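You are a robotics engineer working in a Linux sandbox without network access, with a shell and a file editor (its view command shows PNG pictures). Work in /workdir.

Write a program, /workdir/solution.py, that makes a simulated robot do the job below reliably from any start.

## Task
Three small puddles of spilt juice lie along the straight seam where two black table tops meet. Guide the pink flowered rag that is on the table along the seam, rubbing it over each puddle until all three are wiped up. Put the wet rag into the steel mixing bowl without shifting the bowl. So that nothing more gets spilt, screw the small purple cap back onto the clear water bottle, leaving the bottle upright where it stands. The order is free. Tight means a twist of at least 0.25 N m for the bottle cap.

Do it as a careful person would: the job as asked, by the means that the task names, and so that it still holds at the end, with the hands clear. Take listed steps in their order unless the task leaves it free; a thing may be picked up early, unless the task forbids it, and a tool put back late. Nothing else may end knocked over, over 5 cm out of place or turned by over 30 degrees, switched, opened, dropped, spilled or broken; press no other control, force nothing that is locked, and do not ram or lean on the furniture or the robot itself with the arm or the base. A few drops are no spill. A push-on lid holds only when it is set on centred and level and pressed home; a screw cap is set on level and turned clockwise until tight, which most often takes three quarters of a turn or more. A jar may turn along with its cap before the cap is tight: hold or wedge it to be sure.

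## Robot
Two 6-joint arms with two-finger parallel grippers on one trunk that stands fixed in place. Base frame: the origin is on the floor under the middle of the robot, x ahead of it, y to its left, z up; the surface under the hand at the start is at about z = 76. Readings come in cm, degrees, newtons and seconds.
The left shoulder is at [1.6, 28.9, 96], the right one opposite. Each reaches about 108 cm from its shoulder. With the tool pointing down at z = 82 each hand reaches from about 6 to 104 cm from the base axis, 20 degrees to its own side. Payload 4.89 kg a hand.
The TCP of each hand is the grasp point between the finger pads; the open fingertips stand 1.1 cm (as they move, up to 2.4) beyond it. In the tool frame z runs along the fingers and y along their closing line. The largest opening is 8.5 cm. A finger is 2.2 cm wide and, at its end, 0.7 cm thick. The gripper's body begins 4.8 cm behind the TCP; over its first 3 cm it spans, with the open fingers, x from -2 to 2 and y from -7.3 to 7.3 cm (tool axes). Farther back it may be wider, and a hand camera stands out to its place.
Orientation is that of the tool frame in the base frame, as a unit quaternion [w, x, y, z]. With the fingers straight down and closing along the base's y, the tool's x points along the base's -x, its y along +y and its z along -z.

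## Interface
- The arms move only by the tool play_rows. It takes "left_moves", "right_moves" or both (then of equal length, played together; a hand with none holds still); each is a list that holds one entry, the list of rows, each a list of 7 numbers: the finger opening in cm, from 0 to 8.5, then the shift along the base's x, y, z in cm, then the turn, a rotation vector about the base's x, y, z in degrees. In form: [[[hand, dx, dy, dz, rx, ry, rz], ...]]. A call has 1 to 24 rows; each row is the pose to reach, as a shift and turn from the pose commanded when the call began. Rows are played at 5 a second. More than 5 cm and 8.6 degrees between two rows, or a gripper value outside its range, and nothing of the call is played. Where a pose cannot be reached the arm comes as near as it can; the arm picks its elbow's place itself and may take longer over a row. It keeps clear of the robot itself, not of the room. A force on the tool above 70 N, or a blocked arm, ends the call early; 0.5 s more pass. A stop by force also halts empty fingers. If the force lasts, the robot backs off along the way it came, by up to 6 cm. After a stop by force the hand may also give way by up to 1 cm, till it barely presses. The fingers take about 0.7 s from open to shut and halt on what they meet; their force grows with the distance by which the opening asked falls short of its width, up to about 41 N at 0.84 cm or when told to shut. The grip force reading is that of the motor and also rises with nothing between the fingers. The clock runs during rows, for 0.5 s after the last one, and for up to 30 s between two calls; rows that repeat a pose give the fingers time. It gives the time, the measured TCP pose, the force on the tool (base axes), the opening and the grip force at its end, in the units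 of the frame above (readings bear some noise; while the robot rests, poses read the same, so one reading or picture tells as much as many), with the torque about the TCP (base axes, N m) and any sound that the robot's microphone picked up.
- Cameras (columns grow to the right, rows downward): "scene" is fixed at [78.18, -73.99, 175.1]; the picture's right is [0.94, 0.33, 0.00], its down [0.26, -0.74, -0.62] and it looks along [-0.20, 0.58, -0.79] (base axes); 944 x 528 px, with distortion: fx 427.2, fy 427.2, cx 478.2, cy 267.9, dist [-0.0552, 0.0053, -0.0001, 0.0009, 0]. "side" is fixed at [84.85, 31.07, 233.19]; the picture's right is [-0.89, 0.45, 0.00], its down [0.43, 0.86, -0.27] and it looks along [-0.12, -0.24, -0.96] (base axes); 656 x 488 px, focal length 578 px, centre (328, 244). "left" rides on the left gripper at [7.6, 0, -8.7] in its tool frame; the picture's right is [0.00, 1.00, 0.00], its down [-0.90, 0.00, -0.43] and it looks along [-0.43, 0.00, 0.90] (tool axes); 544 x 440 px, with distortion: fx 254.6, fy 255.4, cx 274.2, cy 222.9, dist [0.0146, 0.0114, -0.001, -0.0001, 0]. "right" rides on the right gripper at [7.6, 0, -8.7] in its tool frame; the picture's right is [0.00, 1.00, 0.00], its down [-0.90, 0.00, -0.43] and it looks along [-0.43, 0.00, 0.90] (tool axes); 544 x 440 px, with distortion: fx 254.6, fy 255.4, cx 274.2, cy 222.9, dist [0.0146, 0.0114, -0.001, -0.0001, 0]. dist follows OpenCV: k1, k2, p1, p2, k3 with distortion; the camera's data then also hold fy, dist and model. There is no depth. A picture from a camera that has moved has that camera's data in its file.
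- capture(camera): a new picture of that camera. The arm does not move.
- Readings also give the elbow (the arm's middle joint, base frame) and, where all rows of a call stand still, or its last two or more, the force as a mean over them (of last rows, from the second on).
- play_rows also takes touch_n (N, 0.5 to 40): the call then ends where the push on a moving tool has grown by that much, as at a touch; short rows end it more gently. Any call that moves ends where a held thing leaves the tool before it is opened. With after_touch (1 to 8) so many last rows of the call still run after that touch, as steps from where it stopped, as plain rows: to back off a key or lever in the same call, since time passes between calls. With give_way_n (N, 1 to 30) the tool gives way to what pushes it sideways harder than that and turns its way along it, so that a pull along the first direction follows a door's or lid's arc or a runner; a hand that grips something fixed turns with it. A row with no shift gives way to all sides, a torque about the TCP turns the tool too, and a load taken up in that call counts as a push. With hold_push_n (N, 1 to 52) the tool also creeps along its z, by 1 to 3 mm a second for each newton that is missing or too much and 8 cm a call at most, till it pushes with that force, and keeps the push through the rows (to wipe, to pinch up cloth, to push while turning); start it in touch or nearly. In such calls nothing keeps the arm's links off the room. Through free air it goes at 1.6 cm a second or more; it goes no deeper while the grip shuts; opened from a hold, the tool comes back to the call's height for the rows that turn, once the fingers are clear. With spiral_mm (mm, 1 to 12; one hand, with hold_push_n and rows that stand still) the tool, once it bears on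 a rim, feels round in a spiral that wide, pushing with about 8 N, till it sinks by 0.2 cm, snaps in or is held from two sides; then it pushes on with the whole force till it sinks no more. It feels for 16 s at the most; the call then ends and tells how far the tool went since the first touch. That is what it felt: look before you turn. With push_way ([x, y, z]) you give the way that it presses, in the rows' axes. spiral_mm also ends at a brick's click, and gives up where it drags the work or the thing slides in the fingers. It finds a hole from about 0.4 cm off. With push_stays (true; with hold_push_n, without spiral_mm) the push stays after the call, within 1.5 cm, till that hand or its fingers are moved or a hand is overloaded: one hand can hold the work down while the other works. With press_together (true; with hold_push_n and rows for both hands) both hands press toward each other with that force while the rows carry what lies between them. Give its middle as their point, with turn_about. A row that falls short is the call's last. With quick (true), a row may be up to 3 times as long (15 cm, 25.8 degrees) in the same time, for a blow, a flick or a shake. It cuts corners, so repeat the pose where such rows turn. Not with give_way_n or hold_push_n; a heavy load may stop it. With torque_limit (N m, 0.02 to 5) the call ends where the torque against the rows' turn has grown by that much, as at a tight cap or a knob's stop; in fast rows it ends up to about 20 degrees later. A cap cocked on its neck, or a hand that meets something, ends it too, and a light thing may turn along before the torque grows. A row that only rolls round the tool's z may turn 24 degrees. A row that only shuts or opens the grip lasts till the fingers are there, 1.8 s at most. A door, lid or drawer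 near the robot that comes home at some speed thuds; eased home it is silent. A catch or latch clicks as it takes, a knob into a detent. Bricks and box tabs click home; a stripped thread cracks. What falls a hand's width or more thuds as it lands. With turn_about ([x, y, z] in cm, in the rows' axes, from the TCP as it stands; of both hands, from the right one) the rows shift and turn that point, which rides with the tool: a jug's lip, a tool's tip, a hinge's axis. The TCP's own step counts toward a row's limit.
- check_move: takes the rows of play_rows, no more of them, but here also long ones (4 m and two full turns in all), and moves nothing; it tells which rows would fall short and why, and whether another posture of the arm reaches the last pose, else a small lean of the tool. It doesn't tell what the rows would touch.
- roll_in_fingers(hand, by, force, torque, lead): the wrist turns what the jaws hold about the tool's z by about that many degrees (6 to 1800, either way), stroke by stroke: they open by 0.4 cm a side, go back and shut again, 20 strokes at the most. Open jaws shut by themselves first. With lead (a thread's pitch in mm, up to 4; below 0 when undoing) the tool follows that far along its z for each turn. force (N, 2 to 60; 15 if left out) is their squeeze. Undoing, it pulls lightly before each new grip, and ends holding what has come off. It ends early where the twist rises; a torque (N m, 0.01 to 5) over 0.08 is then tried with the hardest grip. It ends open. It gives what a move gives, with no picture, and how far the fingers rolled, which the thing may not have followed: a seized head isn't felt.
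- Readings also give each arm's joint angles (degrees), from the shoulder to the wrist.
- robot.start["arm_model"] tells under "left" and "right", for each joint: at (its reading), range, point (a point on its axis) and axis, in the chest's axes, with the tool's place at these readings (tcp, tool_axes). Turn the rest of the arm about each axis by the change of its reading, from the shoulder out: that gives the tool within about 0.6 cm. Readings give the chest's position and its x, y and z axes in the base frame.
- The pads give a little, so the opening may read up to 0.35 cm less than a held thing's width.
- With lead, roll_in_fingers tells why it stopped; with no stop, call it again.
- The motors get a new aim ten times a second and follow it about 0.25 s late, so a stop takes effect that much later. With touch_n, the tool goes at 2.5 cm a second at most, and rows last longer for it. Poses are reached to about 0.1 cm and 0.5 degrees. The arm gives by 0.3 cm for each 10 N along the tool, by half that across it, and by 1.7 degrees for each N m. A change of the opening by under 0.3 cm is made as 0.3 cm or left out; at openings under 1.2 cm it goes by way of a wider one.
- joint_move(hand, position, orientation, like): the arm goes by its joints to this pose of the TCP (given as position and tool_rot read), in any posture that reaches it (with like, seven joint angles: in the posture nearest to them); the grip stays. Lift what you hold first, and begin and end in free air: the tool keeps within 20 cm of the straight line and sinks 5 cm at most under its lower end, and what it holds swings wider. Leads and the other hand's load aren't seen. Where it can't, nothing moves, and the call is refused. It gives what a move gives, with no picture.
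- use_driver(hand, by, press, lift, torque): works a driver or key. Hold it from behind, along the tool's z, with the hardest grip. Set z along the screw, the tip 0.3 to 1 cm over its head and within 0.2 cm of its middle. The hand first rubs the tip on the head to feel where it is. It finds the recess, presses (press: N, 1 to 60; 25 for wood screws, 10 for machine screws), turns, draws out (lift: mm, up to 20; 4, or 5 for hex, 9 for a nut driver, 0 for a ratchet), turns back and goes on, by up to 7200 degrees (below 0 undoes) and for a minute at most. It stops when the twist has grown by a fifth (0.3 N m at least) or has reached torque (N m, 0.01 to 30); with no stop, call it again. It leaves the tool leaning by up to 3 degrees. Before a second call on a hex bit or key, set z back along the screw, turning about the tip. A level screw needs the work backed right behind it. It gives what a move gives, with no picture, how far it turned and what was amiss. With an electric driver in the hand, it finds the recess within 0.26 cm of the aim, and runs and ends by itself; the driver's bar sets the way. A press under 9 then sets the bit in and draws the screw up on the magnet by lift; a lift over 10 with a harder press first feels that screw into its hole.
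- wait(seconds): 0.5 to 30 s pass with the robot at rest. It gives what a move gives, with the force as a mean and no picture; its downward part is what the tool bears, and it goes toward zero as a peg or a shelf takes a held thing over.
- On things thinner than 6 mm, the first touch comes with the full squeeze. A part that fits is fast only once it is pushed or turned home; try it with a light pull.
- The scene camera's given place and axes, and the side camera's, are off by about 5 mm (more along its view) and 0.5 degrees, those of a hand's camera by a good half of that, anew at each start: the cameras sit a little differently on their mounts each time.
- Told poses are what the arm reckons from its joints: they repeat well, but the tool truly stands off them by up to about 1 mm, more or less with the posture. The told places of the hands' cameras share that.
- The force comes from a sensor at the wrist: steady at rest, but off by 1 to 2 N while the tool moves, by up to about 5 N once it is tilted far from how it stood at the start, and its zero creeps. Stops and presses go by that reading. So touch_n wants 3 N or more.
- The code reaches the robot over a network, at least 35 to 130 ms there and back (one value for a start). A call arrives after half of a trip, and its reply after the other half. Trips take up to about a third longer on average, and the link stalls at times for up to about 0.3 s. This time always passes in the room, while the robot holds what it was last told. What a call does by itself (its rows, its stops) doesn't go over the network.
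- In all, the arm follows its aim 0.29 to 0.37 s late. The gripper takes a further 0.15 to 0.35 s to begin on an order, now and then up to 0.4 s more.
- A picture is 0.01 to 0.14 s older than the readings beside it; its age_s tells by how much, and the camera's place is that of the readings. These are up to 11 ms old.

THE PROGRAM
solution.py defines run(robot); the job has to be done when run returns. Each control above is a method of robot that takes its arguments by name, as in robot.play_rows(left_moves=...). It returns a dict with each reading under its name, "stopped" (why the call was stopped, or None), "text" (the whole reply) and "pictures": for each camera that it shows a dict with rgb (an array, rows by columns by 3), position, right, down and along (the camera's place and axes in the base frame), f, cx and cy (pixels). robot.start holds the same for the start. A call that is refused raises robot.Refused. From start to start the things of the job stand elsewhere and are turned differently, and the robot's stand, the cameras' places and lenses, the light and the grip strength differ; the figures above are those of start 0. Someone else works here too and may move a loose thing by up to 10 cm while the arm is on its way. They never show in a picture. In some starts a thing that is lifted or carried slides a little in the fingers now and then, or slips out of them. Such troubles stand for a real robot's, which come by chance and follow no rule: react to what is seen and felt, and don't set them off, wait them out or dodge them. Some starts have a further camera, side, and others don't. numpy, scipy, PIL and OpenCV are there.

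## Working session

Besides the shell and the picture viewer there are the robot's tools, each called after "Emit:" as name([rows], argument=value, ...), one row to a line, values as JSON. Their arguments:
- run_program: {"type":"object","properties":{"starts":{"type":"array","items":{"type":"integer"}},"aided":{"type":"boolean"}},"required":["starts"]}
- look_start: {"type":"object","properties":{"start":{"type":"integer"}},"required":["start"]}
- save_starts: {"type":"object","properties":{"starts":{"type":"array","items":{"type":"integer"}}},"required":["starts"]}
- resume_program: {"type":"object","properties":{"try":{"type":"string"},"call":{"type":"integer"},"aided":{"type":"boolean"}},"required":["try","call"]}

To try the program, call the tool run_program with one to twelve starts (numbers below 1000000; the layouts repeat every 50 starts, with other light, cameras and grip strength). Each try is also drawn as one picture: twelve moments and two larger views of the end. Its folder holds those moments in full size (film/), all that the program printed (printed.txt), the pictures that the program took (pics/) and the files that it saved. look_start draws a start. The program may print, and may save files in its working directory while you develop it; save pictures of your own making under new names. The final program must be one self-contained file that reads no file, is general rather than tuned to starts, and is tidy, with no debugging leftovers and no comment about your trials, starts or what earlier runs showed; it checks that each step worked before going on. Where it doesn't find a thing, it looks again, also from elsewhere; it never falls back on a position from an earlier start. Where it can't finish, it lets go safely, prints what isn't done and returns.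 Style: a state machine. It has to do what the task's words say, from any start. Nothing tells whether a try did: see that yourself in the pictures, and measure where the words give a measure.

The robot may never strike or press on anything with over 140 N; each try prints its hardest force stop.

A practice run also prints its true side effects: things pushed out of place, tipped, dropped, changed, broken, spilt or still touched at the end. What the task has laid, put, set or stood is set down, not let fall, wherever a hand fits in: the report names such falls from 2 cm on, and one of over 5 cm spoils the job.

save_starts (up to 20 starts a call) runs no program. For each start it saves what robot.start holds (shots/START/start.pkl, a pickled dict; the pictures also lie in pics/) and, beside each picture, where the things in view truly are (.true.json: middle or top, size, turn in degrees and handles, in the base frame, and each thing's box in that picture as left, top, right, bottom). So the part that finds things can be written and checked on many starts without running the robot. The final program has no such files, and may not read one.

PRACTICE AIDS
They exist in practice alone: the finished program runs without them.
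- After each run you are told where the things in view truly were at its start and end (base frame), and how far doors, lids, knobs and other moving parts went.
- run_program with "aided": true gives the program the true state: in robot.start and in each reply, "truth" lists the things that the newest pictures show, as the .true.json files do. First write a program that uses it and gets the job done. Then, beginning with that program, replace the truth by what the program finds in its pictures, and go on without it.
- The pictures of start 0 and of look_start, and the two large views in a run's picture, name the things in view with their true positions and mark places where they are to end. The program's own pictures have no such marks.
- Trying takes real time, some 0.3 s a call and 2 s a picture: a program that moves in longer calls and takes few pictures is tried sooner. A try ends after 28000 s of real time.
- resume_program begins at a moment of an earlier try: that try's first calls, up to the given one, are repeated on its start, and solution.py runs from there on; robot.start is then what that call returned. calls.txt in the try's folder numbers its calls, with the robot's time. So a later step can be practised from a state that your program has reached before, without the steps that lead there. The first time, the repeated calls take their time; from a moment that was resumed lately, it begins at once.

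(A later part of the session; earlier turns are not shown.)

```bash
cd /workdir; cat dev/src/c_fit.py dev/src/d_arm.py
```

```text
def label_outline(view, circle):
    """Pixel places and outward normals along the two flanks and the near top edge of a label (x, y, radius)."""
    xy, radius = circle[:2], circle[2]
    to_camera = view.origin[:2] - xy
    towards = np.degrees(np.arctan2(to_camera[1], to_camera[0]))
    graze = np.degrees(np.arccos(min(radius / np.linalg.norm(to_camera), 0.9)))
    up = np.array([0, 0, 1.0])
    flank = np.linspace(LABEL_FOOT + 0.7, LABEL_TOP - 2.0, 10)
    heights = np.r_[flank, flank, np.full(40, LABEL_TOP)]
    radial = heading(towards + graze * np.r_[-np.ones(10), np.ones(10), np.linspace(-0.7, 0.7, 40)])
    on_top = (heights == LABEL_TOP)[:, None]
    along, outward = np.where(on_top, np.cross(up, radial), up), np.where(on_top, up, radial)
    points = at(xy, TABLE) + radius * radial + np.outer(heights, up)
    places = view.project(points)
    normals = (view.project(points + 0.01 * along) - places)[:, ::-1] * [1, -1]
    normals *= np.sign(np.sum(normals * (view.project(points + 0.01 * outward) - places), 1))[:, None]
    return places, normals / (np.linalg.norm(normals, axis=1, keepdims=True) + 1e-12)


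def steepest_falls(view, image, places, normals, reach):
    """Where an image falls most steeply along each normal, within so many pixels of its place."""
    steps = np.arange(-reach - 0.5, reach + 0.51, 0.125)
    profiles = np.nan_to_num(view.pixels(places[:, None] + steps[:, None] * normals[:, None], image))
    falls = np.maximum(profiles[:, :-8] - profiles[:, 8:], 0)
    steps = steps[4:-4]
    weights = falls ** 2 * (abs(steps - steps[falls.argmax(1)][:, None]) <= 1.25) + 1e-9
    return places + normals * (weights @ steps / weights.sum(1))[:, None]


def fit_bottle(view, near):
    """The bottle's axis from the edges of its label in a close view, or None where they don't fit."""
    creamy = view.rgb @ np.float32([0.3, 1.0, -0.9])

    def contrast(circle):
        outline, outward = label_outline(view, circle)
        inside, outside = view.pixels(np.array([outline - 2 * outward, outline + 2 * outward]), creamy)
        return min(edge.mean() for edge in np.split(np.nan_to_num(np.clip(inside - outside, -15, 15)), [10, 20]))

    def misfit(circle):
        return np.sum((label_outline(view, circle)[0] - edges) * normals, 1)

    circle = max(grid(around(near, 3), 0.2, BOTTLE_RADIUS).reshape(-1, 3), key=contrast)
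    bounds = circle - [1.5, 1.5, 0.2], circle + [1.5, 1.5, 0.2]
    for reach in (5.0, 2.5, 2.0):
        places, normals = label_outline(view, circle)
        edges = steepest_falls(view, creamy, places, normals, reach)
        circle = least_squares(misfit, circle, loss="soft_l1", f_scale=0.2, bounds=bounds).x
    DEBUG("   label", circle, np.mean(abs(misfit(circle)) < 0.5), contrast(circle))
    return circle[:2] if np.mean(abs(misfit(circle)) < 0.5) > 0.5 and contrast(circle) > 8 else None


def fit_held_cap(view, position, rotation):
    """The middle of the cap's mouth in the tool frame, from the cap's outline between the fingers, or None."""
    bluish = view.rgb[..., 2] - view.rgb[..., 1]
    bearings = np.r_[np.linspace(-50, 50, 30), np.linspace(130, 230, 30)]
    depths = np.outer(np.repeat([0, -CAP_HEIGHT], 30), [0, 0, 1])

    def outline(mouth, wider=0.0):
        return view.project(position + (mouth + (CAP_RADIUS + wider) * heading(bearings) + depths) @ rotation.T)

    def misfit(mouth):
        return np.sum((outline(mouth) - edges) * normals, 1)

    def contrast(mouth):
        inside, outside = (view.pixels(outline(mouth, wider)[None], bluish) for wider in (-0.15, 0.15))
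        return np.nan_to_num(np.clip(inside - outside, -20, 20).mean())

    mouth = max((np.array([x, y, z]) for x in np.arange(-1.2, 1.3, 0.2) for y in np.arange(-0.75, 0.8, 0.25)
                 for z in np.arange(0.8, 3.7, 0.2)), key=contrast)
    if contrast(mouth) < 8:
        return None
    for reach in (3.0, 2.0):
        places = outline(mouth)
        normals = np.gradient(places.reshape(2, 30, 2), axis=1).reshape(-1, 2)[:, ::-1] * [1, -1]
        normals *= (np.sign(np.sum(normals * (outline(mouth, 0.1) - places), 1)) / np.hypot(*normals.T))[:, None]
        edges = steepest_falls(view, bluish, places, normals, reach)
        mouth = least_squares(misfit, mouth, loss="soft_l1", f_scale=0.3).x
    return mouth if np.median(abs(misfit(mouth))) < 0.6 else None


def quarter_turns(view, cap):
    """How far the cap is from lying on its mouth: on edge it looks narrow, on its top it shows a bright ring."""
    points = grid(around(cap, 2.6), 0.05, TABLE + CAP_HEIGHT)
    _, sides, _ = cv2.minAreaRect(points[is_purple(view.sample(points))][:, :2].astype(np.float32))
    middles = grid(around(cap, 0.6), 0.04, TABLE + CAP_HEIGHT).reshape(-1, 1, 3)
    ring, inside = (view.sample(middles + radius * heading(np.arange(0, 360, 10)))[..., 2]
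                    for radius in (CAP_RADIUS - 0.08, CAP_RADIUS - 0.35))
    brighter = np.percentile(np.nan_to_num(ring - inside), 35, axis=1).max()
    DEBUG("upturned", np.round(sides, 2), round(float(brighter), 2))
    return 1 if min(sides) < 1.7 * CAP_RADIUS else 2 if brighter > 0.17 else 0


def wears_cap(view, bottle):
    """Whether a view from above shows the cap on the bottle's neck."""
    purple = is_purple(view.sample(grid(around(bottle, 3), 0.1, TABLE + BOTTLE_HEIGHT + 0.5)))
    DEBUG("wears cap", purple.sum() * 0.1 ** 2)
    return purple.sum() * 0.1 ** 2 > 3.5


def bare_table(view, points):
    """Which points of a grid show nothing but table top."""
    tones = view.sample(points)
    light = np.nan_to_num(tones[..., 2]).astype(np.float32)
    even = abs(light - cv2.GaussianBlur(light, (0, 0), 4)) < 0.2
    return even & (abs(tones[..., 0]) < 0.08) & (abs(tones[..., 1]) < 0.25) & (abs(tones[..., 2]) < 0.6)


def juice_left(view, ends):
    """The area of juice in a strip along a line, or None where too much of the strip is hidden."""
    way = unit(ends[1] - ends[0])
    along, across = np.meshgrid(np.arange(0, np.linalg.norm(ends[1] - ends[0]), 0.2), np.arange(-5, 5, 0.2))
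    xy = ends[0] + along[..., None] * way + across[..., None] * [-way[1], way[0]]
    tones = view.sample(np.dstack([xy, np.full_like(along, TABLE)]))
    plain = abs(tones[..., 0]) < 0.15
    if plain.mean() < 0.9:
        return None
    warm = tones[..., 1] - np.median(tones[..., 1][plain])
    glint = cv2.morphologyEx(np.nan_to_num(tones[..., 2]).astype(np.float32), cv2.MORPH_TOPHAT, disc(15))
    strong, faint = (cv2.morphologyEx((plain & wet).astype(np.uint8), cv2.MORPH_OPEN, disc(radius))
                     for wet, radius in (((warm > 0.5) | (glint > 0.6), 2), (warm > 0.25, 4)))
    return (strong | faint).sum() * 0.2 ** 2


def rag_in_bowl(view, bowl):
    """Whether a view from above shows pink cloth within the bowl's rim and hardly any of it beyond."""
    points = grid(around(bowl, BOWL_RADIUS + 12), 0.3, TABLE + BOWL_HEIGHT)
    radius = np.linalg.norm(points[..., :2] - bowl, axis=-1)
    cloth = cv2.morphologyEx(is_pink(view.sample(points)).astype(np.uint8), cv2.MORPH_CLOSE, disc(3))
    inside = beyond = 0.0
    for cells, _, area, _ in patches(cv2.morphologyEx(cloth, cv2.MORPH_OPEN, disc(2)), points):
        if radius[cells].min() < BOWL_RADIUS - 1:
            share = np.mean(radius[cells] > BOWL_RADIUS + 1)
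            inside, beyond = inside + (1 - share) * area, beyond + share * area
    DEBUG("rag in bowl", inside, beyond)
    return inside > 30 and beyond < 10


# ---------------------------------------------------------------- moving

def turn(vector):
    return Rotation.from_rotvec(vector, degrees=True).as_matrix()


def turn_between(start, end):
    return Rotation.from_matrix(end @ start.T).as_rotvec(degrees=True)


def pointing(yaw, lean=0.0):
    """The tool pointing down, turned by yaw, its fingers leaning away from the camera's side."""
    return turn([0, 0, yaw]) @ turn([0, -lean, 0]) @ np.diag([-1.0, 1.0, -1.0])


def yaw_of(rotation):
    return np.degrees(np.arctan2(-rotation[1, 0], -rotation[0, 0]))


def part_way(start, end, part, bow):
    """A pose on a way between two others that bows aside, turning the way round that keeps the wrist off its stops."""
    swing = np.array([0, 0, yaw_of(end[1]) - yaw_of(start[1])])
    lean = turn_between(np.eye(3), (turn(swing) @ start[1]).T @ end[1])
    place = start[0] + part * (end[0] - start[0]) + 2 * min(part, 1 - part) * bow
    return place, turn(part * swing) @ start[1] @ turn(part * lean)


def on_table(place, tool):
    """Where the TCP is when the half open fingers touch the table on either side of a place."""
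    return at(place - 1.1 * tool[:2, 2], TABLE + np.abs(tool[2]) @ [1.1, 0, 2.05])


# An upright round thing, whose foot is narrower than its top by the taper.
Obstacle = collections.namedtuple("Obstacle", "place radius height taper", defaults=[0.0])


class Linkage:
    """An arm's geometry: which poses it reaches, and how near its links then come to things."""

    # Balls (x, y, z, radius in the tool frame) that cover the fingers, the knuckles and the camera.
    HAND = np.array([[0, 2.5, 0.8, 1.6], [0, -2.5, 0.8, 1.6], [0, 5, -5.5, 2.1], [0, -5, -5.5, 2.1],
                     [7.6, 0, -10, 3.2]])

    def __init__(self, start, side):
        model = start["arm_model"][side]
        chest, origin = np.array(start["chest axes"], float).T, np.array(start["chest position"], float)
        real = np.linalg.norm(model["axis"], axis=1) > 0.5
        self.home, self.limits = np.array(model["at"])[real], np.array(model["range"])[real]
        self.points = np.array(model["point"])[real] @ chest.T + origin
        self.axes = np.array([unit(chest @ axis) for axis in np.array(model["axis"])[real]])
        self.tcp, self.tool = chest @ model["tcp"] + origin, chest @ np.array(model["tool_axes"]).T
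        self.base = self.points[0, :2]
        self.rest = at(self.base + [32, 0], TABLE + 48), pointing(0)
        self.neighbour = None   # the balls that cover the other arm at its rest

    def chain(self, angles):
        rotation, shift, points, axes = np.eye(3), np.zeros(3), [], []
        for point, axis, step in zip(self.points, self.axes, turn(self.axes * (angles - self.home)[:, None])):
            points.append(rotation @ point + shift)
            axes.append(rotation @ axis)
            shift, rotation = shift + rotation @ (point - step @ point), rotation @ step
        return rotation @ self.tcp + shift, rotation @ self.tool, np.array(points), np.array(axes)

    def joints(self, position, rotation):
        """The joints' places with the tool at a pose, or None where the arm would have to stretch out fully."""
        angles = self.home.astype(float)
        for _ in range(80):
            tcp, tool, points, axes = self.chain(angles)
            error = np.r_[position - tcp, 30 * np.radians(turn_between(tool, rotation))]
            if np.linalg.norm(error) < 0.01:
                return points if angles[2] > 9 else None
            slopes = np.r_[np.cross(axes, tcp - points).T, 30 * axes.T]
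            step = np.degrees(np.linalg.solve(slopes.T @ slopes + 0.5 * np.eye(6), slopes.T @ error))
            angles = np.clip(angles + step * min(1, 20 / abs(step).max()), *self.limits.T)
        return None

    def balls(self, position, rotation):
        """Balls (x, y, z, radius) that cover the links and then the hand, or None for a pose out of reach."""
        joints = self.joints(position, rotation)
        if joints is None:
            return None
        _, shoulder, elbow, wrist, bend, _ = joints
        side, back = unit(bend - wrist), -rotation[:, 2]
        links = [(shoulder, elbow + 13 * side, 5.0), (elbow + 2 * side, elbow + 14 * side, 5.5), (elbow, wrist, 3.8),
                 (wrist - 2 * side, bend, 4.0), (bend, position + 24 * back, 4.0),
                 (position + 26 * back, position + 10 * back, 4.0)]
        return np.vstack([np.c_[np.linspace(start, end, 20), np.full(20, radius)] for start, end, radius in links]
                         + [np.c_[position + self.HAND[:, :3] @ rotation.T, self.HAND[:, 3]]])

    def clearance(self, position, rotation, obstacles):
        """The least gap to the obstacles, the other arm and (of the links) the table; -inf out of reach."""
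        balls = self.balls(position, rotation)
        if balls is None:
            return -np.inf
        apart = cdist(balls[:, :3], self.neighbour[:, :3]) - balls[:, 3:] - self.neighbour[:, 3]
        least = min(apart.min() - 3.0, balls[:100, 2].min() - 5.5 - TABLE)
        for place, radius, height, taper in obstacles:
            above = balls[:, 2] - TABLE - height
            girth = radius - taper * (np.minimum(above, 0) / height) ** 2
            beside = np.linalg.norm(balls[:, :2] - place, axis=1) - girth
            gaps = np.hypot(np.maximum(beside, 0), np.maximum(above, 0)) + np.minimum(np.maximum(beside, above), 0)
            least = min(least, np.min(gaps - balls[:, 3]))
        return least

    def within_reach(self, position, rotation):
        """The pose itself or, failing that, one that leans outward and at last lies nearer to the arm."""
        outward = at(unit(position[:2] - self.base), 0)
        for lean in (0, 1, 2, 4, 7, 10, 15, 20):
            leaning = turn(lean * np.cross(outward, [0, 0, 1])) @ rotation
            if self.joints(position, leaning) is not None:
                return position, leaning
        for nearer in range(3, 60, 3):
            if self.joints(position - nearer * outward, leaning) is not None:
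                return position - nearer * outward, leaning
        raise Stuck("a place is out of the arm's reach")


Load = collections.namedtuple("Load", "least_width position rotation")


class Arm:
    """One arm's readings and moves. Both arms share the newest reading."""

    def __init__(self, robot, side, reading):
        self.robot, self.side, self.reading = robot, side, reading
        self.linkage = Linkage(robot.start, side)
        self.opening = min(self.width, 8.5)
        self.load = None

    def read(self, name):
        return np.array(self.reading[f"{self.side}_{name}"], float)

    @property
    def position(self):
        return self.read("position")

    @property
    def rotation(self):
        return Rotation.from_quat(np.roll(self.read("tool_rot"), -1)).as_matrix()

    @property
    def yaw(self):
        return yaw_of(self.rotation)

    @property
    def width(self):
        return float(self.read("width"))

    @property
    def fingertips(self):
        return self.position + FINGERTIPS * self.rotation[:, 2]

    def play(self, shift=(0, 0, 0), rotate=(0, 0, 0), rows=1, **options):
        """Shift and turn the tool evenly over so many rows; True unless the move was stopped."""
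        step = np.r_[shift, rotate] / rows
        for done in range(0, rows, 24):
            moves = [[float(self.opening), *(step * row).tolist()] for row in range(1, min(24, rows - done) + 1)]
            self.reading.update(self.robot.play_rows(**{f"{self.side}_moves": [moves]}, **options))
            if self.load and self.width < self.load.least_width:
                self.load = None
                raise Slipped
            if self.reading["stopped"]:
                return False
        return True

    def move(self, position, rotation=None, step=4.5, **options):
        shift = position - self.position
        rotate = np.zeros(3) if rotation is None else turn_between(self.rotation, rotation)
        rows = int(max(np.linalg.norm(shift) / step, np.linalg.norm(rotate) / 8)) + 1
        return self.play(shift, rotate, rows, **options)

    def fly(self, position, rotation, step=4.5):
        """Move through free air to a pose, or to the nearest one within reach, and make sure of arriving."""
        start, (position, rotation) = (self.position, self.rotation), self.linkage.within_reach(position, rotation)
        for _ in range(3):
            if self.move(position, rotation, step) or "held thing" not in self.reading["stopped"]:
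                break
            self.play(rows=3)
        if np.linalg.norm(position - self.position) > 3 or np.linalg.norm(turn_between(self.rotation, rotation)) > 15:
            self.move(*start, step)
            raise Stuck(f"the {self.side} arm is held up")

    def rise(self, height, step=4.5):
        self.fly(self.position + [0, 0, height], self.rotation, step)

    def grip(self, opening):
        self.opening, self.load = opening, None
        self.play(rows=4)

    def hold(self, least_width, most_width):
        """True if the shut fingers hold something of such a width; from then on a slip is noticed."""
        if least_width < self.width < most_width:
            self.load = Load(least_width, self.position, self.rotation)
        return self.load is not None

    def push(self, force, rows=5):
        self.play(rows=rows, hold_push_n=force)

    def feel(self, position, step):
        """Move gently toward a place; True if the tool met something on the way."""
        return not self.move(position, step=step, touch_n=3)

    def settle(self, position, rotation, within=0.04):
        """Correct the pose, which small moves reach only in jerks, until it is within a tolerance."""
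        for _ in range(7):
            tilted = np.linalg.norm(turn_between(self.rotation, rotation)) > 0.8
            miss = position - self.position
            if not tilted and np.linalg.norm(miss[:2]) < within and abs(miss[2]) < 0.12:
                break
            self.move(position, rotation if tilted else None)

    def travel(self, position, rotation, obstacles, step, lowest):
        """Go up, across and down to a pose, as low as the obstacles allow and, if need be, nearer to the shoulder."""
        start, goal = (self.position, self.rotation), self.linkage.within_reach(position, rotation)
        inward = at(unit(self.linkage.base - (start[0] + goal[0])[:2] / 2), 0)
        heights = [TABLE + height for height in (6, 11, 18, 27, 32, 38, 45) if height >= lowest]
        routes = []
        for bow, height in itertools.product((0, 20), heights):
            first, last = (self.linkage.within_reach(at(place, height), tool) if place[2] < height - 1
                           else (place, tool) for place, tool in (start, goal))
            gaps = np.array([self.linkage.clearance(*part_way(first, last, part, bow * inward), obstacles)
                             for part in np.linspace(0.06, 0.94, 12)])
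            gap = gaps[np.isfinite(gaps)].min(initial=3.0) - np.isinf(gaps).sum()
            straight = not bow and abs(yaw_of(last[1]) - yaw_of(first[1])) < 120
            routes.append((gap, [first, first if straight else part_way(first, last, 0.5, bow * inward), last, goal]))
            if gap > 2.5:
                break
        DEBUG("routes", [round(float(route[0]), 1) for route in routes])
        for place, tool in max(routes, key=lambda route: route[0])[1]:
            if np.linalg.norm(place - self.position) > 0.3 or np.linalg.norm(turn_between(self.rotation, tool)) > 2:
                self.fly(place, tool, step)
```

```bash
cd /workdir; sed -n 1,330p dev/src/e_job.py
```

```text
# ---------------------------------------------------------------- the job

class State(enum.Enum):
    """Each state is carried out by the Job's method of the same name, which returns the next state."""
    SURVEY = enum.auto()
    FIND_BOTTLE = enum.auto()
    UNCAP_BOTTLE = enum.auto()
    FIND_CAP = enum.auto()
    SHIFT_CAP = enum.auto()
    ROLL_CAP = enum.auto()
    TAKE_CAP = enum.auto()
    AIM_CAP = enum.auto()
    RETURN_CAP = enum.auto()
    SEAT_CAP = enum.auto()
    START_THREAD = enum.auto()
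    RUN_DOWN = enum.auto()
    TIGHTEN = enum.auto()
    CHECK_CAP = enum.auto()
    FIND_RAG = enum.auto()
    TAKE_RAG = enum.auto()
    WIPE = enum.auto()
    CHECK_SEAM = enum.auto()
    STOW_RAG = enum.auto()
    CHECK_BOWL = enum.auto()
    DONE = enum.auto()


RAG_STATES = (State.FIND_RAG, State.TAKE_RAG, State.WIPE, State.CHECK_SEAM, State.STOW_RAG, State.CHECK_BOWL)
MOST_VISITS = 15
FRONT_YAW = 90.0                # the hand camera is then on the bottle's free side, toward the middle of the table
NECK_OFFSET = (-0.02, 0.07)     # where the hand meets the neck, from the axis that its camera makes out,
NECK_SPREAD = (0.05, 0.08)      # and how much that varies
LEAN_BACK = -55.0               # how far a hand leans to begin rolling the cap over
TIGHT = 0.25


class Job:
    def __init__(self, robot):
        self.robot = robot
        reading = dict(robot.start)
        self.left, self.right = Arm(robot, "left", reading), Arm(robot, "right", reading)
        for arm in (self.left, self.right):
            self.other(arm).linkage.neighbour = arm.linkage.balls(*arm.linkage.rest)
        self.fixed = [name for name in robot.start["pictures"] if name not in ("left", "right")]
        self.visits = collections.Counter()
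        self.todo = {"screw": "the cap is not screwed tight onto the bottle", "wipe": "the puddles are not wiped up",
                     "stow": "the rag is not in the bowl"}
        self.views = []
        self.puddles = self.rag = self.bowl = self.bucket = self.cap = self.bottle = None
        self.quarters = 0                       # quarter turns that the cap needs to lie on its mouth
        self.not_bottle, self.not_cap = [], []  # places that are not worth another look
        self.blocked = []                       # (place, yaw) where a hand didn't get at the cap
        self.table = TABLE                      # the table's height as the left hand feels it
        self.sight_error = np.zeros(2)          # how far off its camera sees the bottle, in the tool frame
        self.mouth = self.mouth_seen = None     # the held cap's mouth in the tool frame, and as its camera sees it
        self.turned = 0.0                       # how far the cap has been screwed on

    def run(self):
        state = State.SURVEY
        while state is not State.DONE:
            self.visits[state] += 1
            try:
                if self.visits[state] > MOST_VISITS:
                    raise Stuck("it failed again and again")
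                state = getattr(self, state.name.lower())()
            except Slipped:
                print(f"Something slipped out of the fingers at {state.name}; looking for it.")
                self.robot.wait(seconds=2)
                state = State.FIND_RAG if state in RAG_STATES else State.FIND_BOTTLE
            except (Stuck, self.robot.Refused) as trouble:
                print(f"Giving up at {state.name}: {trouble}.")
                self.let_go()
                state = State.DONE if state in RAG_STATES else State.FIND_RAG
        print("Not done: " + "; ".join(self.todo.values()) + "." if self.todo else "The job is done.")

    # ------------------------------------------------------------ shared steps

    def look(self, *cameras):
        return [View(self.robot.capture(camera=name)["pictures"][name]) for name in cameras]

    def look_ahead(self, arm):
        """The views from a hand and of the whole scene, which also tell whether the bowl has been moved."""
        views = self.look(arm.side, "scene")
        bowl = find_bowl(views)
        self.bowl = self.bowl if bowl is None else bowl
        return views

    @property
    def obstacles(self):
        things = (Obstacle(self.bucket, BUCKET_RADIUS + 1, BUCKET_HEIGHT + 0.5),
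                  Obstacle(self.bucket, 9.0, BUCKET_HEIGHT + 3),
                  Obstacle(self.bowl, BOWL_RADIUS + 0.3, BOWL_HEIGHT, taper=4.0),
                  Obstacle(self.bottle, BOTTLE_RADIUS, BOTTLE_HEIGHT))
        return [thing for thing in things if thing.place is not None]

    def room(self, arm, place, tool):
        """The arm's least gap to the tall things when its fingertips are on the table at a place."""
        behind = [] if self.bottle is None else [Obstacle(self.bottle + 34 * heading(FRONT_YAW)[:2], 30.0, 28.0)]
        return arm.linkage.clearance(on_table(place, tool), tool, self.obstacles + behind)

    def send(self, arm, position, rotation, step=4.5, lowest=27):
        arm.travel(position, rotation, self.obstacles, step, lowest)

    def park(self, arm):
        self.send(arm, *arm.linkage.rest, lowest=32)

    def other(self, arm):
        return self.right if arm is self.left else self.left

    def free_hands(self):
        """Open the hands that are empty and raise them to where their cameras see more."""
        for arm in (self.left, self.right):
            if arm.opening < 5.2 and not arm.load:
                arm.grip(5.2)
            if arm.position[2] < TABLE + 26:
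                arm.fly(at(arm.position, TABLE + 27), arm.rotation)

    def search(self, finder, what, views, arms):
        """Find a thing in the views or else from one lookout after another."""
        found = finder(views)
        for arm, (ahead, inward), yaw in itertools.product(arms, ((45, 25), (68, 25), (68, 0), (45, 0)), (0, 90)):
            if found is not None:
                break
            self.park(self.other(arm))
            base = arm.linkage.base
            self.send(arm, at(base + [ahead, -inward * np.sign(base[1])], TABLE + 40), pointing(yaw))
            found = finder(self.look(arm.side, *self.fixed))
        if found is None:
            raise Stuck(f"{what} can't be found")
        return found

    def best_grip(self, arm, place, leans, yaws, room):
        """The least leaning hand pose that has so much room over a place on the table, or None."""
        if self.bowl is not None and np.linalg.norm(place - self.bowl) < 6:
            return min(map(pointing, yaws), key=lambda tool: tool[:2, 0] @ (place - self.bowl))
        for lean in leans:
            options = [(self.room(arm, place, tool), tool)
                       for tool in (pointing(yaw, side) for yaw in yaws for side in {lean, -abs(lean)})]
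            gap, tool = max(options, key=lambda option: min(option[0], room + 3))
            if gap > room:
                return tool
        return None

    def put_down(self, arm, position, rotation, lowest=27):
        """Carry the load to a pose, lower it until it or the fingers touch, and leave it there."""
        self.send(arm, position + [0, 0, 2.0], rotation, step=3.0, lowest=lowest)
        if not arm.feel(position - [0, 0, 1.5], step=0.25):
            raise Stuck("there is nothing to put the load down on")
        arm.grip(5.2)
        arm.rise(6)

    def let_go(self):
        """Put whatever the hands hold back where it was taken, and clear them."""
        for arm in (self.left, self.right):
            try:
                if arm.load:
                    self.put_down(arm, arm.load.position, arm.load.rotation)
                elif arm.width > arm.opening + 0.5:
                    arm.grip(min(arm.width + 1.0, 8.5))
                self.park(arm)
            except (Slipped, Stuck, self.robot.Refused) as trouble:
                print(f"The {arm.side} hand can't be cleared: {trouble!r}")

    # ------------------------------------------------------------ states: looking round

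    def survey(self):
        views = [View(picture) for picture in self.robot.start["pictures"].values()]
        self.bucket = find_bucket(views)
        self.park(self.left)
        self.park(self.right)
        self.views = views + self.look("left", "right", "scene")
        self.bucket = find_bucket(self.views)
        self.puddles = find_puddles(self.views)
        self.bowl = self.search(find_bowl, "the bowl", self.views, [self.right, self.left])
        DEBUG("survey", self.bucket, self.bowl, self.puddles)
        return State.FIND_BOTTLE

    def find_bottle(self):
        """Find the bottle, then go on from wherever the cap is."""
        arm = self.left
        if self.visits[State.FIND_BOTTLE] > 1:
            self.free_hands()
            self.views = self.look("left", *self.fixed)
        self.bottle = self.search(lambda views: find_bottle(views, self.not_bottle), "the bottle", self.views, [arm])
        if arm.load:
            return State.AIM_CAP
        self.send(arm, at(self.bottle - 14 * heading(FRONT_YAW)[:2], TABLE + 36), pointing(FRONT_YAW))
        view, = self.look("left")
        seen = find_bottle([view], self.not_bottle)
        DEBUG("bottle", self.bottle, seen)
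        if seen is None:
            self.not_bottle.append(self.bottle)
            return State.FIND_BOTTLE
        self.bottle = seen
        if wears_cap(view, seen):
            return State.RUN_DOWN if self.turned else State.UNCAP_BOTTLE
        self.turned = 0.0
        return State.FIND_CAP

    def find_cap(self):
        def likeliest(views):
            self.views = views
            return next((place for place in find_caps(views)
                         if all(np.linalg.norm(place - wrong) > 2 for wrong in self.not_cap)), None)

        self.free_hands()
        self.quarters = 0
        self.cap = self.search(likeliest, "the cap", self.look("left", "right", *self.fixed), [self.left, self.right])
        return State.SHIFT_CAP if self.upright_yaw(self.cap, 2.5) is None else State.TAKE_CAP

    # ------------------------------------------------------------ states: fetching the cap

    def yaws_tried(self, place):
        return [yaw for blocked, yaw in self.blocked if np.linalg.norm(place - blocked) < 3]

    def upright_yaw(self, place, room):
        """A yaw from which the left hand can turn a quarter round upright over a place, or None."""
        if self.yaws_tried(place):
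            return None
        return next((yaw for yaw in (0, -45, 45, 80, -90)
                     if all(self.room(self.left, place, pointing(yaw + more)) > room for more in (0, 45, 90))), None)

    def rolling_hand(self, place, room):
        """An arm and a yaw at which it can lean to both sides over a place, or None."""
        for yaw, arm in itertools.product((-30, 0, -60, 30, 60, -90, 90), (self.right, self.left)):
            if all(self.room(arm, place, pointing(yaw, lean)) > room for lean in (LEAN_BACK, LEAN_BACK + 90, 0)):
                return arm, yaw
        return None

    def free_spots(self):
        """Bare places on the table, among the things known to be on it; roomy ones near the cap come first."""
        points = grid(WORK_AREA, 0.5, TABLE)
        known = [place for place in (self.bowl, self.bucket, self.bottle, self.cap) if place is not None]
        known += [] if self.puddles is None else list(self.puddles)
        corners = cv2.convexHull(np.round((np.array(known) - points[0, 0, :2]) / 0.5).astype(np.int32))
        among = cv2.dilate(cv2.fillConvexPoly(np.zeros(points.shape[:2], np.uint8), corners, 1), disc(14))
        bare = np.any([bare_table(view, points) for view in self.views], 0)
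        bare |= np.linalg.norm(points[..., :2] - self.cap, axis=-1) < 2 * CAP_RADIUS
        bare &= np.linalg.norm(points[..., :2] - self.bowl, axis=-1) > BOWL_RADIUS
        margin = 0.5 * cv2.distanceTransform(bare.astype(np.uint8), cv2.DIST_L2, 5) * among
        spots, margin = points[::4, ::4, :2].reshape(-1, 2), margin[::4, ::4].ravel()
        order = np.lexsort((np.linalg.norm(spots - self.cap, axis=1), margin < 7.5))
        return spots[order[margin[order] > 5.5]]

    def approach_cap(self, arm, tool):
        """Bring the open hand close over the cap; False if it is not there or the way to it has changed."""
        self.park(self.other(arm))
        arm.opening = 5.2
        self.send(arm, at(self.cap, TABLE + 27), tool)
        bowl = self.bowl
        if not self.sight_cap(self.look_ahead(arm)[0], 3.5):
            if self.yaws_tried(self.cap):
                self.not_cap.append(self.cap)
            self.blocked.append((self.cap, yaw_of(tool)))
            return False
        if np.linalg.norm(self.bowl - bowl) > 2:
            return False
        self.send(arm, at(self.cap, TABLE + 1) - 7 * tool[:, 2], tool)
        return self.sight_cap(*self.look(arm.side), 2.0)

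    def sight_cap(self, view, within):
        """Take the cap's place and how it lies from a view; False if that doesn't show it within such a distance."""
        near = [place for place in find_caps([view]) if np.linalg.norm(place - self.cap) < within]
        DEBUG("cap seen", self.cap, near)
        if near:
            self.cap, self.quarters = near[0], self.quarters or quarter_turns(view, near[0])
        return bool(near)

    def grasp_cap(self, arm, tool, leeway):
        """Feel for the table beside the cap and, if it is met within the leeway, shut the fingers."""
        aim = on_table(self.cap, tool)
        clear = arm.move(aim + [0, 0, 3], tool, step=1.0, touch_n=6) and not arm.feel(aim + [0, 0, 0.75], step=0.5)
        if clear and not arm.feel(aim - [0, 0, 1.2], step=0.2):
            return False
        DEBUG("table felt", arm.position[2] - aim[2])
        too_high = arm.position[2] - aim[2]
        if too_high < leeway:
            self.table = arm.position[2] - 2.0
            arm.play((0, 0, 0.42))
            if self.pinch_cap(arm):
                self.not_cap.clear()
                return True
        if too_high > 0.35:
            self.blocked.append((self.cap, yaw_of(tool)))
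        return False

    @staticmethod
    def pinch_cap(arm, least_width=CAP_HEIGHT):
        arm.grip(0)
        if not arm.hold(least_width - 0.25, 2 * CAP_RADIUS + 0.4):
            arm.grip(5.2)
        return arm.load is not None

    def shift_cap(self):
        """Move the cap to where there is room to roll it over or, if it lies on its mouth, to take it upright."""
        yaws = sorted(range(-90, 166, 15), key=abs)
        untried = [yaw for yaw in yaws if all(20 < (yaw - tried) % 180 < 160 for tried in self.yaws_tried(self.cap))]
        for room, arm in itertools.product((2.5, 1.0), (self.right, self.left)):
            tool = self.best_grip(arm, self.cap, (0, 10, 20, 30, -45), untried or yaws, room)
            if tool is not None:
                break
        else:
            print("Something like the cap lies where no hand can get at it.")
            self.not_cap.append(self.cap)
            return State.FIND_CAP
        if not self.approach_cap(arm, tool):
            return State.FIND_CAP
        yaw, next_step = yaw_of(tool), self.rolling_hand if self.quarters else self.upright_yaw
        turns = [turn([0, 0, other - yaw]) @ tool for other in sorted(yaws[::2], key=lambda other: abs(other - yaw))]
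        for spot in self.free_spots():
            if next_step(spot, 3.5) is not None:
                end = next((end for end in turns if self.room(arm, spot, end) > 3.5), None)
                if end is not None:
                    break
        else:
            raise Stuck("there is no free place for the cap")
        DEBUG("shift", arm.side, self.cap, yaw, spot, self.quarters)
        if not self.grasp_cap(arm, tool, leeway=2.3):
            return State.FIND_CAP
        self.put_down(arm, on_table(spot, end) + [0, 0, 0.4], end, lowest=6)
        self.cap = spot
        return State.ROLL_CAP if self.quarters else State.TAKE_CAP

    def roll_cap(self):
        """Roll the cap a quarter turn toward its mouth by leaning the hand that holds it, or line it up for that."""
        place = self.cap
        arm, yaw = self.rolling_hand(place, 3.0)
        back = pointing(yaw, LEAN_BACK)
        DEBUG("roll", arm.side, place, yaw, self.quarters)
        if not (self.approach_cap(arm, back) and self.grasp_cap(arm, back, leeway=1.0)):
```

```bash
cd /workdir; sed -n '331,$p' dev/src/e_job.py; cat dev/src/z_debug.py; cat dev/build.sh dev/sum.sh dev/ed.py dev/mkx.sh
```

```text
            return State.FIND_CAP
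        held = (at(self.cap, TABLE + (CAP_RADIUS if self.quarters == 1 else 0.7)) - arm.position) @ arm.rotation
        if arm.width < 1.5 * CAP_RADIUS:
            end = pointing(yaw - np.copysign(90, yaw))
        else:
            end, self.quarters = pointing(yaw, LEAN_BACK + 90), self.quarters - 1
        self.put_down(arm, at(place - end[:2] @ held, on_table(place, end)[2] + 0.4), end, lowest=6)
        self.send(arm, at(place, TABLE + 27), pointing(yaw), lowest=6)
        self.cap = place
        return State.ROLL_CAP if self.quarters else State.FIND_CAP

    def take_cap(self):
        """Grasp the cap twice, crosswise, which centres it in the hand."""
        arm, yaw = self.left, self.upright_yaw(self.cap, 2.0)
        if yaw is None or not self.approach_cap(arm, pointing(yaw)):
            return State.FIND_CAP
        if self.quarters:
            return State.SHIFT_CAP
        if not self.grasp_cap(arm, pointing(yaw), leeway=0.35):
            return State.FIND_CAP
        middle = arm.position + 1.7 * arm.rotation[:, 2]
        place = at(middle, arm.position[2])
        arm.grip(4.2)
        arm.move(place, pointing(yaw + 90))
        arm.settle(place, pointing(yaw + 90), within=0.08)
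        if not self.pinch_cap(arm):
            return State.FIND_CAP
        if arm.width < 1.5 * CAP_RADIUS:
            arm.grip(5.2)
            self.quarters = 1
            return State.SHIFT_CAP
        self.mouth = np.array([(middle - arm.position) @ arm.rotation[:, 0], 0, arm.position[2] - self.table])
        self.mouth_seen = fit_held_cap(*self.look("left"), arm.position, arm.rotation)
        if self.mouth_seen is None:
            return State.RETURN_CAP
        arm.rise(4, step=2.0)
        return State.AIM_CAP

    def return_cap(self):
        """Put the cap down again, to take it anew."""
        self.put_down(self.left, self.left.load.position, self.left.load.rotation)
        return State.FIND_CAP

    def uncap_bottle(self):
        """Lift off a cap that has slipped onto the neck, where it may lie askew, and put it on the table."""
        arm = self.left
        if not self.sight_bottle(TABLE + BOTTLE_HEIGHT + 5):
            return State.FIND_BOTTLE
        arm.fly(*self.over_cap(FRONT_YAW, 1.2))
        arm.feel(arm.position - [0, 0, 2.0], step=0.3)
        if not self.pinch_cap(arm, 2 * CAP_RADIUS):
            return State.FIND_BOTTLE
        arm.load = arm.load._replace(position=at(self.cap, TABLE + 3.2))
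        arm.rise(2, step=0.5)
        return State.RETURN_CAP

    # ------------------------------------------------------------ states: screwing the cap on

    def follow_cap(self, view):
        """Take note of any slide of the cap in the fingers; False if it no longer sits well enough."""
        arm = self.left
        seen = fit_held_cap(view, arm.position, arm.rotation)
        DEBUG("held", seen, self.mouth_seen, self.mouth)
        if seen is None:
            return False
        slide = (seen - self.mouth_seen) * [1, 0, 1]
        sight = unit(seen - (view.origin - arm.position) @ arm.rotation)
        if np.linalg.norm(slide) > 0.28 or np.linalg.norm(np.cross(slide, sight)) > 0.06:
            self.mouth, self.mouth_seen = self.mouth + slide, seen
        return abs(self.mouth[0]) < 0.5 and 1.1 < self.mouth[2] < 2.85

    def sight_bottle(self, height):
        """Find the bottle's axis from several yaws, which cancels the error in the hand camera's mounting."""
        arm = self.left
        self.send(arm, at(self.bottle - 4 * heading(FRONT_YAW)[:2], height), pointing(FRONT_YAW), step=3.5)
        guess = fit_bottle(*self.look("left"), self.bottle)
        if guess is None:
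            return False
        equations, places = [], []
        for yaw in FRONT_YAW + np.array([-70, -25, 25, 70]):
            arm.fly(at(guess, height), pointing(yaw))
            place = fit_bottle(*self.look("left"), guess)
            DEBUG("fit", yaw, place)
            if place is not None:
                equations.append(np.c_[np.eye(2), pointing(yaw)[:2, :2]])
                places.append(place)
        if len(places) < 3:
            return False
        equations, places = np.vstack(equations), np.concatenate(places)
        solution = np.linalg.lstsq(equations, places, rcond=None)[0]
        DEBUG("axis", solution, equations @ solution - places, self.mouth, self.table)
        if abs(equations @ solution - places).max() > 0.2:
            return False
        self.bottle, self.sight_error = solution[:2], solution[2:]
        return True

    def bottle_seen(self, view):
        """Where a single close view puts the bottle, or None."""
        error = self.left.rotation[:2, :2] @ self.sight_error
        place = fit_bottle(view, self.bottle + error)
        DEBUG("bottle seen", None if place is None else place - error - self.bottle)
        return None if place is None else place - error

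    def aim_cap(self):
        if not self.sight_bottle(self.table + BOTTLE_HEIGHT + max(self.mouth[2], 2.4) + 1.0):
            return State.FIND_BOTTLE
        return State.SEAT_CAP if self.follow_cap(*self.look("left")) else State.RETURN_CAP

    def seat_cap(self):
        """Lower the cap onto the neck. Where it lands on the rim, try the likeliest place not yet tried."""
        arm, tool = self.left, pointing(FRONT_YAW + 40)
        rim = self.table + BOTTLE_HEIGHT
        places = grid(around(self.bottle, 0.45), 0.01, rim)[..., :2]
        belief = np.exp(-np.linalg.norm((places - self.bottle - NECK_OFFSET) / NECK_SPREAD, axis=-1))
        for _ in range(20):
            target, _ = best_cell(cv2.filter2D(belief, -1, disc(5).astype(float)), places)
            over = at(target, rim + 0.4) - tool @ self.mouth
            arm.move(over, tool)
            arm.settle(over, tool)
            touched = arm.feel(arm.position - [0, 0, 1.8], step=0.1)
            view, = self.look("left")
            sits_well, bottle = self.follow_cap(view), self.bottle_seen(view)
            on_target = touched and bottle is not None and np.linalg.norm(bottle - self.bottle) < 0.5
            mouth = arm.position + arm.rotation @ self.mouth
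            DEBUG("peck", target - self.bottle, mouth - at(self.bottle, rim), touched)
            if on_target and sits_well and abs(rim - SEAT_DEPTH - mouth[2]) < 0.3:
                self.bottle = mouth[:2]
                return State.START_THREAD
            arm.rise(max(rim - mouth[2], 0) + 0.4, step=0.5)
            if not sits_well:
                return State.RETURN_CAP
            if not on_target:
                return State.AIM_CAP
            belief *= 1 - 0.9 * np.exp(-(np.linalg.norm(places - mouth[:2], axis=-1) / 0.06) ** 4)
        return State.RETURN_CAP

    def over_cap(self, yaw, gap):
        """The pose that has the fingertips a little above the cap on the bottle."""
        top = self.table + BOTTLE_HEIGHT - SEAT_DEPTH + CAP_HEIGHT
        return self.left.linkage.within_reach(at(self.bottle, top + FINGERTIPS + gap), pointing(yaw))

    def start_thread(self):
        """Turn the held cap into its thread. If it binds so soon, it is askew and comes off again."""
        arm, before = self.left, self.left.yaw
        force = float(np.clip(0.4 * arm.read("grip_force"), 6, 12))
        pivot = (arm.rotation @ self.mouth).tolist()
        arm.push(force, rows=8)
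        if not arm.play(rotate=(0, 0, -80), rows=16, hold_push_n=force, torque_limit=0.15, turn_about=pivot):
            arm.play(rotate=(0, 0, before + 15 - arm.yaw), rows=16, hold_push_n=2, turn_about=pivot)
            arm.rise(SEAT_DEPTH + 0.7, step=0.3)
            return State.RETURN_CAP
        self.turned = before - arm.yaw
        arm.push(1.5, rows=6)
        arm.grip(3.8)
        arm.fly(*self.over_cap(arm.yaw, 0.45))
        return State.RUN_DOWN

    def touch_cap(self, yaw):
        """Set the shut fingertips on the middle of the cap's top; False if it isn't where it should be."""
        arm = self.left
        arm.fly(*self.over_cap(yaw, 0.4))
        if arm.opening > 0:
            arm.grip(0)
        bottle = self.bottle_seen(*self.look("left"))
        if bottle is None or arm.width > 0.7:
            return False
        if np.linalg.norm(bottle - self.bottle) > 0.35:
            self.bottle = bottle
        over = self.over_cap(yaw, 0.4)
        arm.settle(*over, within=0.08)
        touched = arm.feel(arm.position - [0, 0, 1.2], step=0.15)
        DEBUG("top", arm.position[2] - over[0][2] + 0.4)
        return touched and arm.position[2] > over[0][2] - 0.9

    def press(self, force):
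        """Press straight down on the cap, taking the lean out of the bending arm; False if the cap gives way."""
        arm, height = self.left, self.left.position[2]
        give = 0.04     # cm per N
        for _ in range(9):
            push = arm.read("contact_force")[2]
            if push > force - 2.5 or arm.position[2] < height - 0.4:
                break
            depth = give * min(force - push, 18)
            lean = np.degrees(np.cross(arm.rotation[:, 2], [0, 0, -1]))
            arm.play(at(self.bottle - arm.fingertips[:2], -depth), lean, rows=3, turn_about=[0, 0, -FINGERTIPS])
            if depth > 0.4:
                give = min(depth / max(arm.read("contact_force")[2] - push, 1.0), 0.065)
        return arm.read("contact_force")[2] > force - 5

    def twist_cap(self, force, angle, step, twist):
        """Turn the cap clockwise under the fingertips, whose push keeps the bottle from turning on the table.

        Returns whether the twist was reached, or None where the fingertips got no footing on the cap.
        """
        arm, reached = self.left, None
        if self.touch_cap(FRONT_YAW + angle / 2) and self.press(force):
            before = arm.yaw
            arm.play(rotate=(0, 0, -angle), rows=round(angle / step), torque_limit=twist)
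            reached = "torque" in (arm.reading["stopped"] or "")
            self.turned += before - arm.yaw
        DEBUG("twist", force, twist, reached, self.turned)
        clear = self.over_cap(arm.yaw, 0.45)
        for _ in range(10):
            if arm.position[2] < clear[0][2] - 0.2:
                arm.move(*clear, step=0.3)
        return reached

    def run_down(self):
        snug = self.twist_cap(force=30, angle=140, step=6, twist=0.11)
        if snug is None:
            return State.FIND_BOTTLE
        return State.TIGHTEN if snug or self.turned > 450 else State.RUN_DOWN

    def tighten(self):
        margin = max(0.1 - 0.02 * self.visits[State.TIGHTEN], 0.04)
        tight = self.twist_cap(force=61, angle=24, step=4, twist=TIGHT + margin)
        if tight is None:
            return State.FIND_BOTTLE
        return State.CHECK_CAP if tight else State.RUN_DOWN

    def check_cap(self):
        arm = self.left
        arm.fly(arm.position - 3 * heading(FRONT_YAW) + [0, 0, 0.3], pointing(FRONT_YAW))
        arm.grip(5.2)
        view, = self.look("left")
        if self.bottle_seen(view) is None or not wears_cap(view, self.bottle):
            return State.FIND_BOTTLE
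        del self.todo["screw"]
        arm.fly(arm.position - 8 * heading(FRONT_YAW), arm.rotation)
        return State.FIND_RAG

    # ------------------------------------------------------------ states: the rag

    def find_rag(self):
        arm = self.right
        self.free_hands()
        self.park(self.left)
        arm.grip(6.0)
        views = self.look("right", *self.fixed)
        if self.puddles is None:
            self.puddles = self.search(find_puddles, "the puddles", views, [arm])
        self.rag = self.search(find_rag, "the rag", views, [arm, self.left])
        return State.TAKE_RAG

    def take_rag(self):
        """Pinch the rag up near its middle."""
        arm = self.right
        self.park(self.left)
        self.send(arm, at(self.rag - [4, 0], TABLE + 26), pointing(0))
        seen = list(rag_patches(self.look_ahead(arm)[0]))
        if not seen:
            return State.FIND_RAG
        middle, _, points, inset = max(seen, key=lambda patch: patch[1])
        inner = points[inset >= min(3.0, inset.max()), :2]
        for place in inner[np.argsort(np.linalg.norm(inner - middle, axis=1))][::25]:
            tool = self.best_grip(arm, place, (0, 10, 20), (0, 45, 90, 135, -45, -90), 2.0)
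            if tool is not None:
                break
        else:
            raise Stuck("the rag lies where the hand can't get at it")
        self.send(arm, at(place, TABLE + 9), tool)
        if is_pink(self.look("right")[0].sample(grid(around(place, 3), 0.3, TABLE + 1.5))).mean() < 0.5:
            return State.FIND_RAG
        arm.move(at(place, TABLE + 6), tool)
        arm.move(at(place, TABLE), step=1.0, touch_n=4)
        arm.push(6, rows=4)
        arm.opening = 0
        arm.push(6, rows=8)
        if not arm.hold(0.12, 2.5):
            arm.grip(6.0)
            return State.FIND_RAG
        arm.fly(at(place, TABLE + 27), tool, step=3.0)
        return State.WIPE if "wipe" in self.todo and self.visits[State.CHECK_SEAM] < 3 else State.STOW_RAG

    def seam(self):
        """The ends of a stroke over all the puddles, the far one first, and the way across it to the left."""
        way = unit(self.puddles[-1] - self.puddles[0])
        return np.array([self.puddles[-1] + 7 * way, self.puddles[0] - 6 * way]), np.array([-way[1], way[0]])

    def wipe(self):
        arm, tool = self.right, pointing(90)
        ends, across = self.seam()
        self.send(arm, at(ends[0], TABLE + 27), tool)
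        self.look_ahead(arm)
        gaps = {lane: min(self.room(arm, place + lane * across, tool) for place in np.linspace(*ends, 8))
                for lane in np.arange(-3, 1.6, 0.5)}
        lanes = [lane for lane, gap in gaps.items() if gap > (4.5 if lane > 0 else 1.5)]
        DEBUG("lanes", gaps)
        if not lanes:
            raise Stuck("there is no room for the hand along the seam")
        for stroke, wish in enumerate((0, 0, -1.5, 1.5, 0, 0)):
            lane = min(lanes, key=lambda free: abs(free - wish))
            start, end = (ends[::-1] if stroke % 2 else ends) + lane * across
            if stroke == 0:
                arm.fly(at(start, TABLE + 5.5), tool, step=3.5)
                arm.move(at(start, TABLE), step=1.0, touch_n=4)
            for place in (start, end):
                if np.linalg.norm(place - arm.position[:2]) > 0.7:
                    arm.move(at(place, arm.position[2]), step=1.5, hold_push_n=8)
        arm.fly(at(arm.position, TABLE + 27), tool, step=3.5)
        return State.CHECK_SEAM

    def check_seam(self):
        ends, across = self.seam()
        for aside in (14, 17, 20):
            self.send(self.right, at(ends.mean(0) + aside * across, TABLE + 20 + aside), pointing(90))
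            left = juice_left(*self.look("right"), ends)
            if left is not None:
                break
        DEBUG("juice left", left)
        if left is not None and left < 0.5:
            del self.todo["wipe"]
        return State.WIPE if "wipe" in self.todo and self.visits[State.CHECK_SEAM] < 3 else State.STOW_RAG

    def stow_rag(self):
        arm, tool = self.right, pointing(90)
        for height in (33, 26):
            self.send(arm, at(self.bowl, TABLE + height), tool, step=3.5)
            bowl = self.search(find_bowl, "the bowl", self.look("right", "scene"), [arm])
            moved, self.bowl = np.linalg.norm(bowl - self.bowl), bowl
            if moved > 1.5:
                return State.STOW_RAG
        arm.move(at(self.bowl, TABLE + 7), tool, step=2.0, touch_n=4)
        arm.grip(5.0)
        arm.fly(at(self.bowl, TABLE + 20), tool, step=3.0)
        return State.CHECK_BOWL

    def check_bowl(self):
        arm = self.right
        arm.opening = 8.5
        self.send(arm, at(self.bowl + 8 * heading(90)[:2], TABLE + 36), pointing(90))
        if not rag_in_bowl(self.look_ahead(arm)[0], self.bowl):
            return State.FIND_RAG
        del self.todo["stow"]
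        return State.DONE


def run(robot):
    Job(robot).run()


# ======== development footer
np.set_printoptions(suppress=True, precision=3, linewidth=250)
_log = open("log.txt", "w")
def DEBUG(*a):
    print(*a, file=_log, flush=True)
class _Spy:
    def __init__(s, r):
        s.r, s.start, s.Refused, s.n = r, r.start, r.Refused, 0
    def capture(s, camera):
        o = s.r.capture(camera=camera); s.n += 1
        DEBUG(f"[{s.n}] capture {camera}", *[(t['name'][:12], t['centre'], t.get('yaw'), t.get('tilt')) for t in o.get('truth', []) if t['name'][:3] in ('spa', 'ste', 'wat', 'bot')])
        return o
    def wait(s, **k):
        s.n += 1
        return s.r.wait(**k)
    def play_rows(s, **k):
        o = s.r.play_rows(**k); s.n += 1
        h = 'left' if 'left_moves' in k else 'right'; rows = k[h + '_moves'][0]
        R = Rotation.from_quat(np.roll(o[h + '_tool_rot'], -1)).as_matrix()
        DEBUG(f"[{s.n}] {o['time_s']:.1f} {h[0]} {len(rows)}x{np.round(rows[-1], 2).tolist()}", {a: b for a, b in k.items() if 'moves' not in a} or '', '->', o[h + '_position'],
              f"yaw {np.degrees(np.arctan2(-R[1, 0], -R[0, 0])):.1f} lean {np.round(np.degrees(R[:2, 2]), 1).tolist()} F", o[h + '_contact_force'], 'T', o[h + '_ft_torque'], 'w', o[h + '_width'], 'g', o[h + '_grip_force'],
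              'STOP ' + o['stopped'][:110] if o['stopped'] else '', *[(a, b) for a, b in o.items() if 'sound' in a and b],
              *[l for l in o['text'].split('\n') if 'short' in l or 'hear' in l or 'sound' in l])
        return o
def _wrap(name):
    f = getattr(Job, name)
    def g(self):
        DEBUG('=====', name)
        return f(self)
    setattr(Job, name, g)
for _s in State:
    if hasattr(Job, _s.name.lower()): _wrap(_s.name.lower())
#!/bin/bash
# usage: build.sh clean | build.sh debug [extra.py]
cd /workdir/dev
if [ "$1" = clean ]; then cat src/[a-e]_*.py | grep -v '^ *DEBUG(' > ../solution.py
else cat src/[a-e]_*.py src/z_debug.py > ../solution.py
 [ -n "$2" ] && cat "$2" >> ../solution.py
 cat >> ../solution.py <<'F'
def run(robot):
    j = Job(_Spy(robot))
    if 'PREPARE' in globals(): PREPARE(j)
    j.run()
F
fi
python3 -c "import ast;ast.parse(open('../solution.py').read())" && wc -l ../solution.py
#!/bin/bash
for d in /workdir/runs/$1_*; do echo; echo $d; grep -E "=====|^shift|^roll|^upturned|FORCED|table felt|bottle cap|STOP|short by|${2:-zzzz}" $d/log.txt | sed -E "s/.*\('bottle cap', ([^)]*)\).*/cap \1/; s/.*-> (\[[^]]*\]).*STOP (.{30}).*/STOP \1 \2/" | grep -v 'STOP .*stopped in row' | uniq | cut -c1-110 | tr '\n' '|' | sed 's/=====/\n/g'; done
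def sub(path, old, new, count=1):
    s=open(path).read()
    assert s.count(old)==count, (path, old, s.count(old))
    open(path,'w').write(s.replace(old,new))
def between(path,a,b,new):
    s=open(path).read(); i=s.index(a); j=len(s) if b is None else s.index(b,i); open(path,'w').write(s[:i]+new+s[j:])
A,B,C,D,E=['/workdir/dev/src/'+n+'.py' for n in ('a_head','b_vision','c_fit','d_arm','e_job')]
#!/bin/bash
# usage: mkx.sh START experiment.py  -> builds a debug solution for resume_program
cd /workdir/dev
python3 - "$1" > /tmp/x_all.py <<'P'
import sys,pickle
s=pickle.load(open(f'/workdir/shots/{sys.argv[1]}/start.pkl','rb'))
import numpy as np
def plain(x):
    if isinstance(x,dict): return {k:plain(v) for k,v in x.items()}
    if isinstance(x,(list,tuple,np.ndarray)): return [plain(v) for v in x]
    return x.item() if hasattr(x,'item') else x
print('_MODEL=',plain(s['arm_model']))
print('''_init=_Spy.__init__
def _init2(s,r):
    _init(s,r); s.start={'arm_model':_MODEL,**r.start}; s.start['pictures']={'scene':0}
_Spy.__init__=_init2
def TRUTH(job,tag=''):
    o=job.robot.r.capture(camera='left')
    DEBUG('   TRUTH',tag,*[(t['name'][:10],t['centre'],t.get('yaw'),t.get('tilt')) for t in o.get('truth',[]) if t['name'][:3] in('wat','bot')])
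def STILL(job,s=0.6,h='left'):
    o=job.robot.r.wait(seconds=s); job.left.reading.update(o)
    DEBUG('   still',o[h+'_position'],'F',o[h+'_contact_force'],'T',o[h+'_ft_torque'],'w',o[h+'_width'])
''')
P
cat "$2" >> /tmp/x_all.py
./build.sh debug /tmp/x_all.py
```

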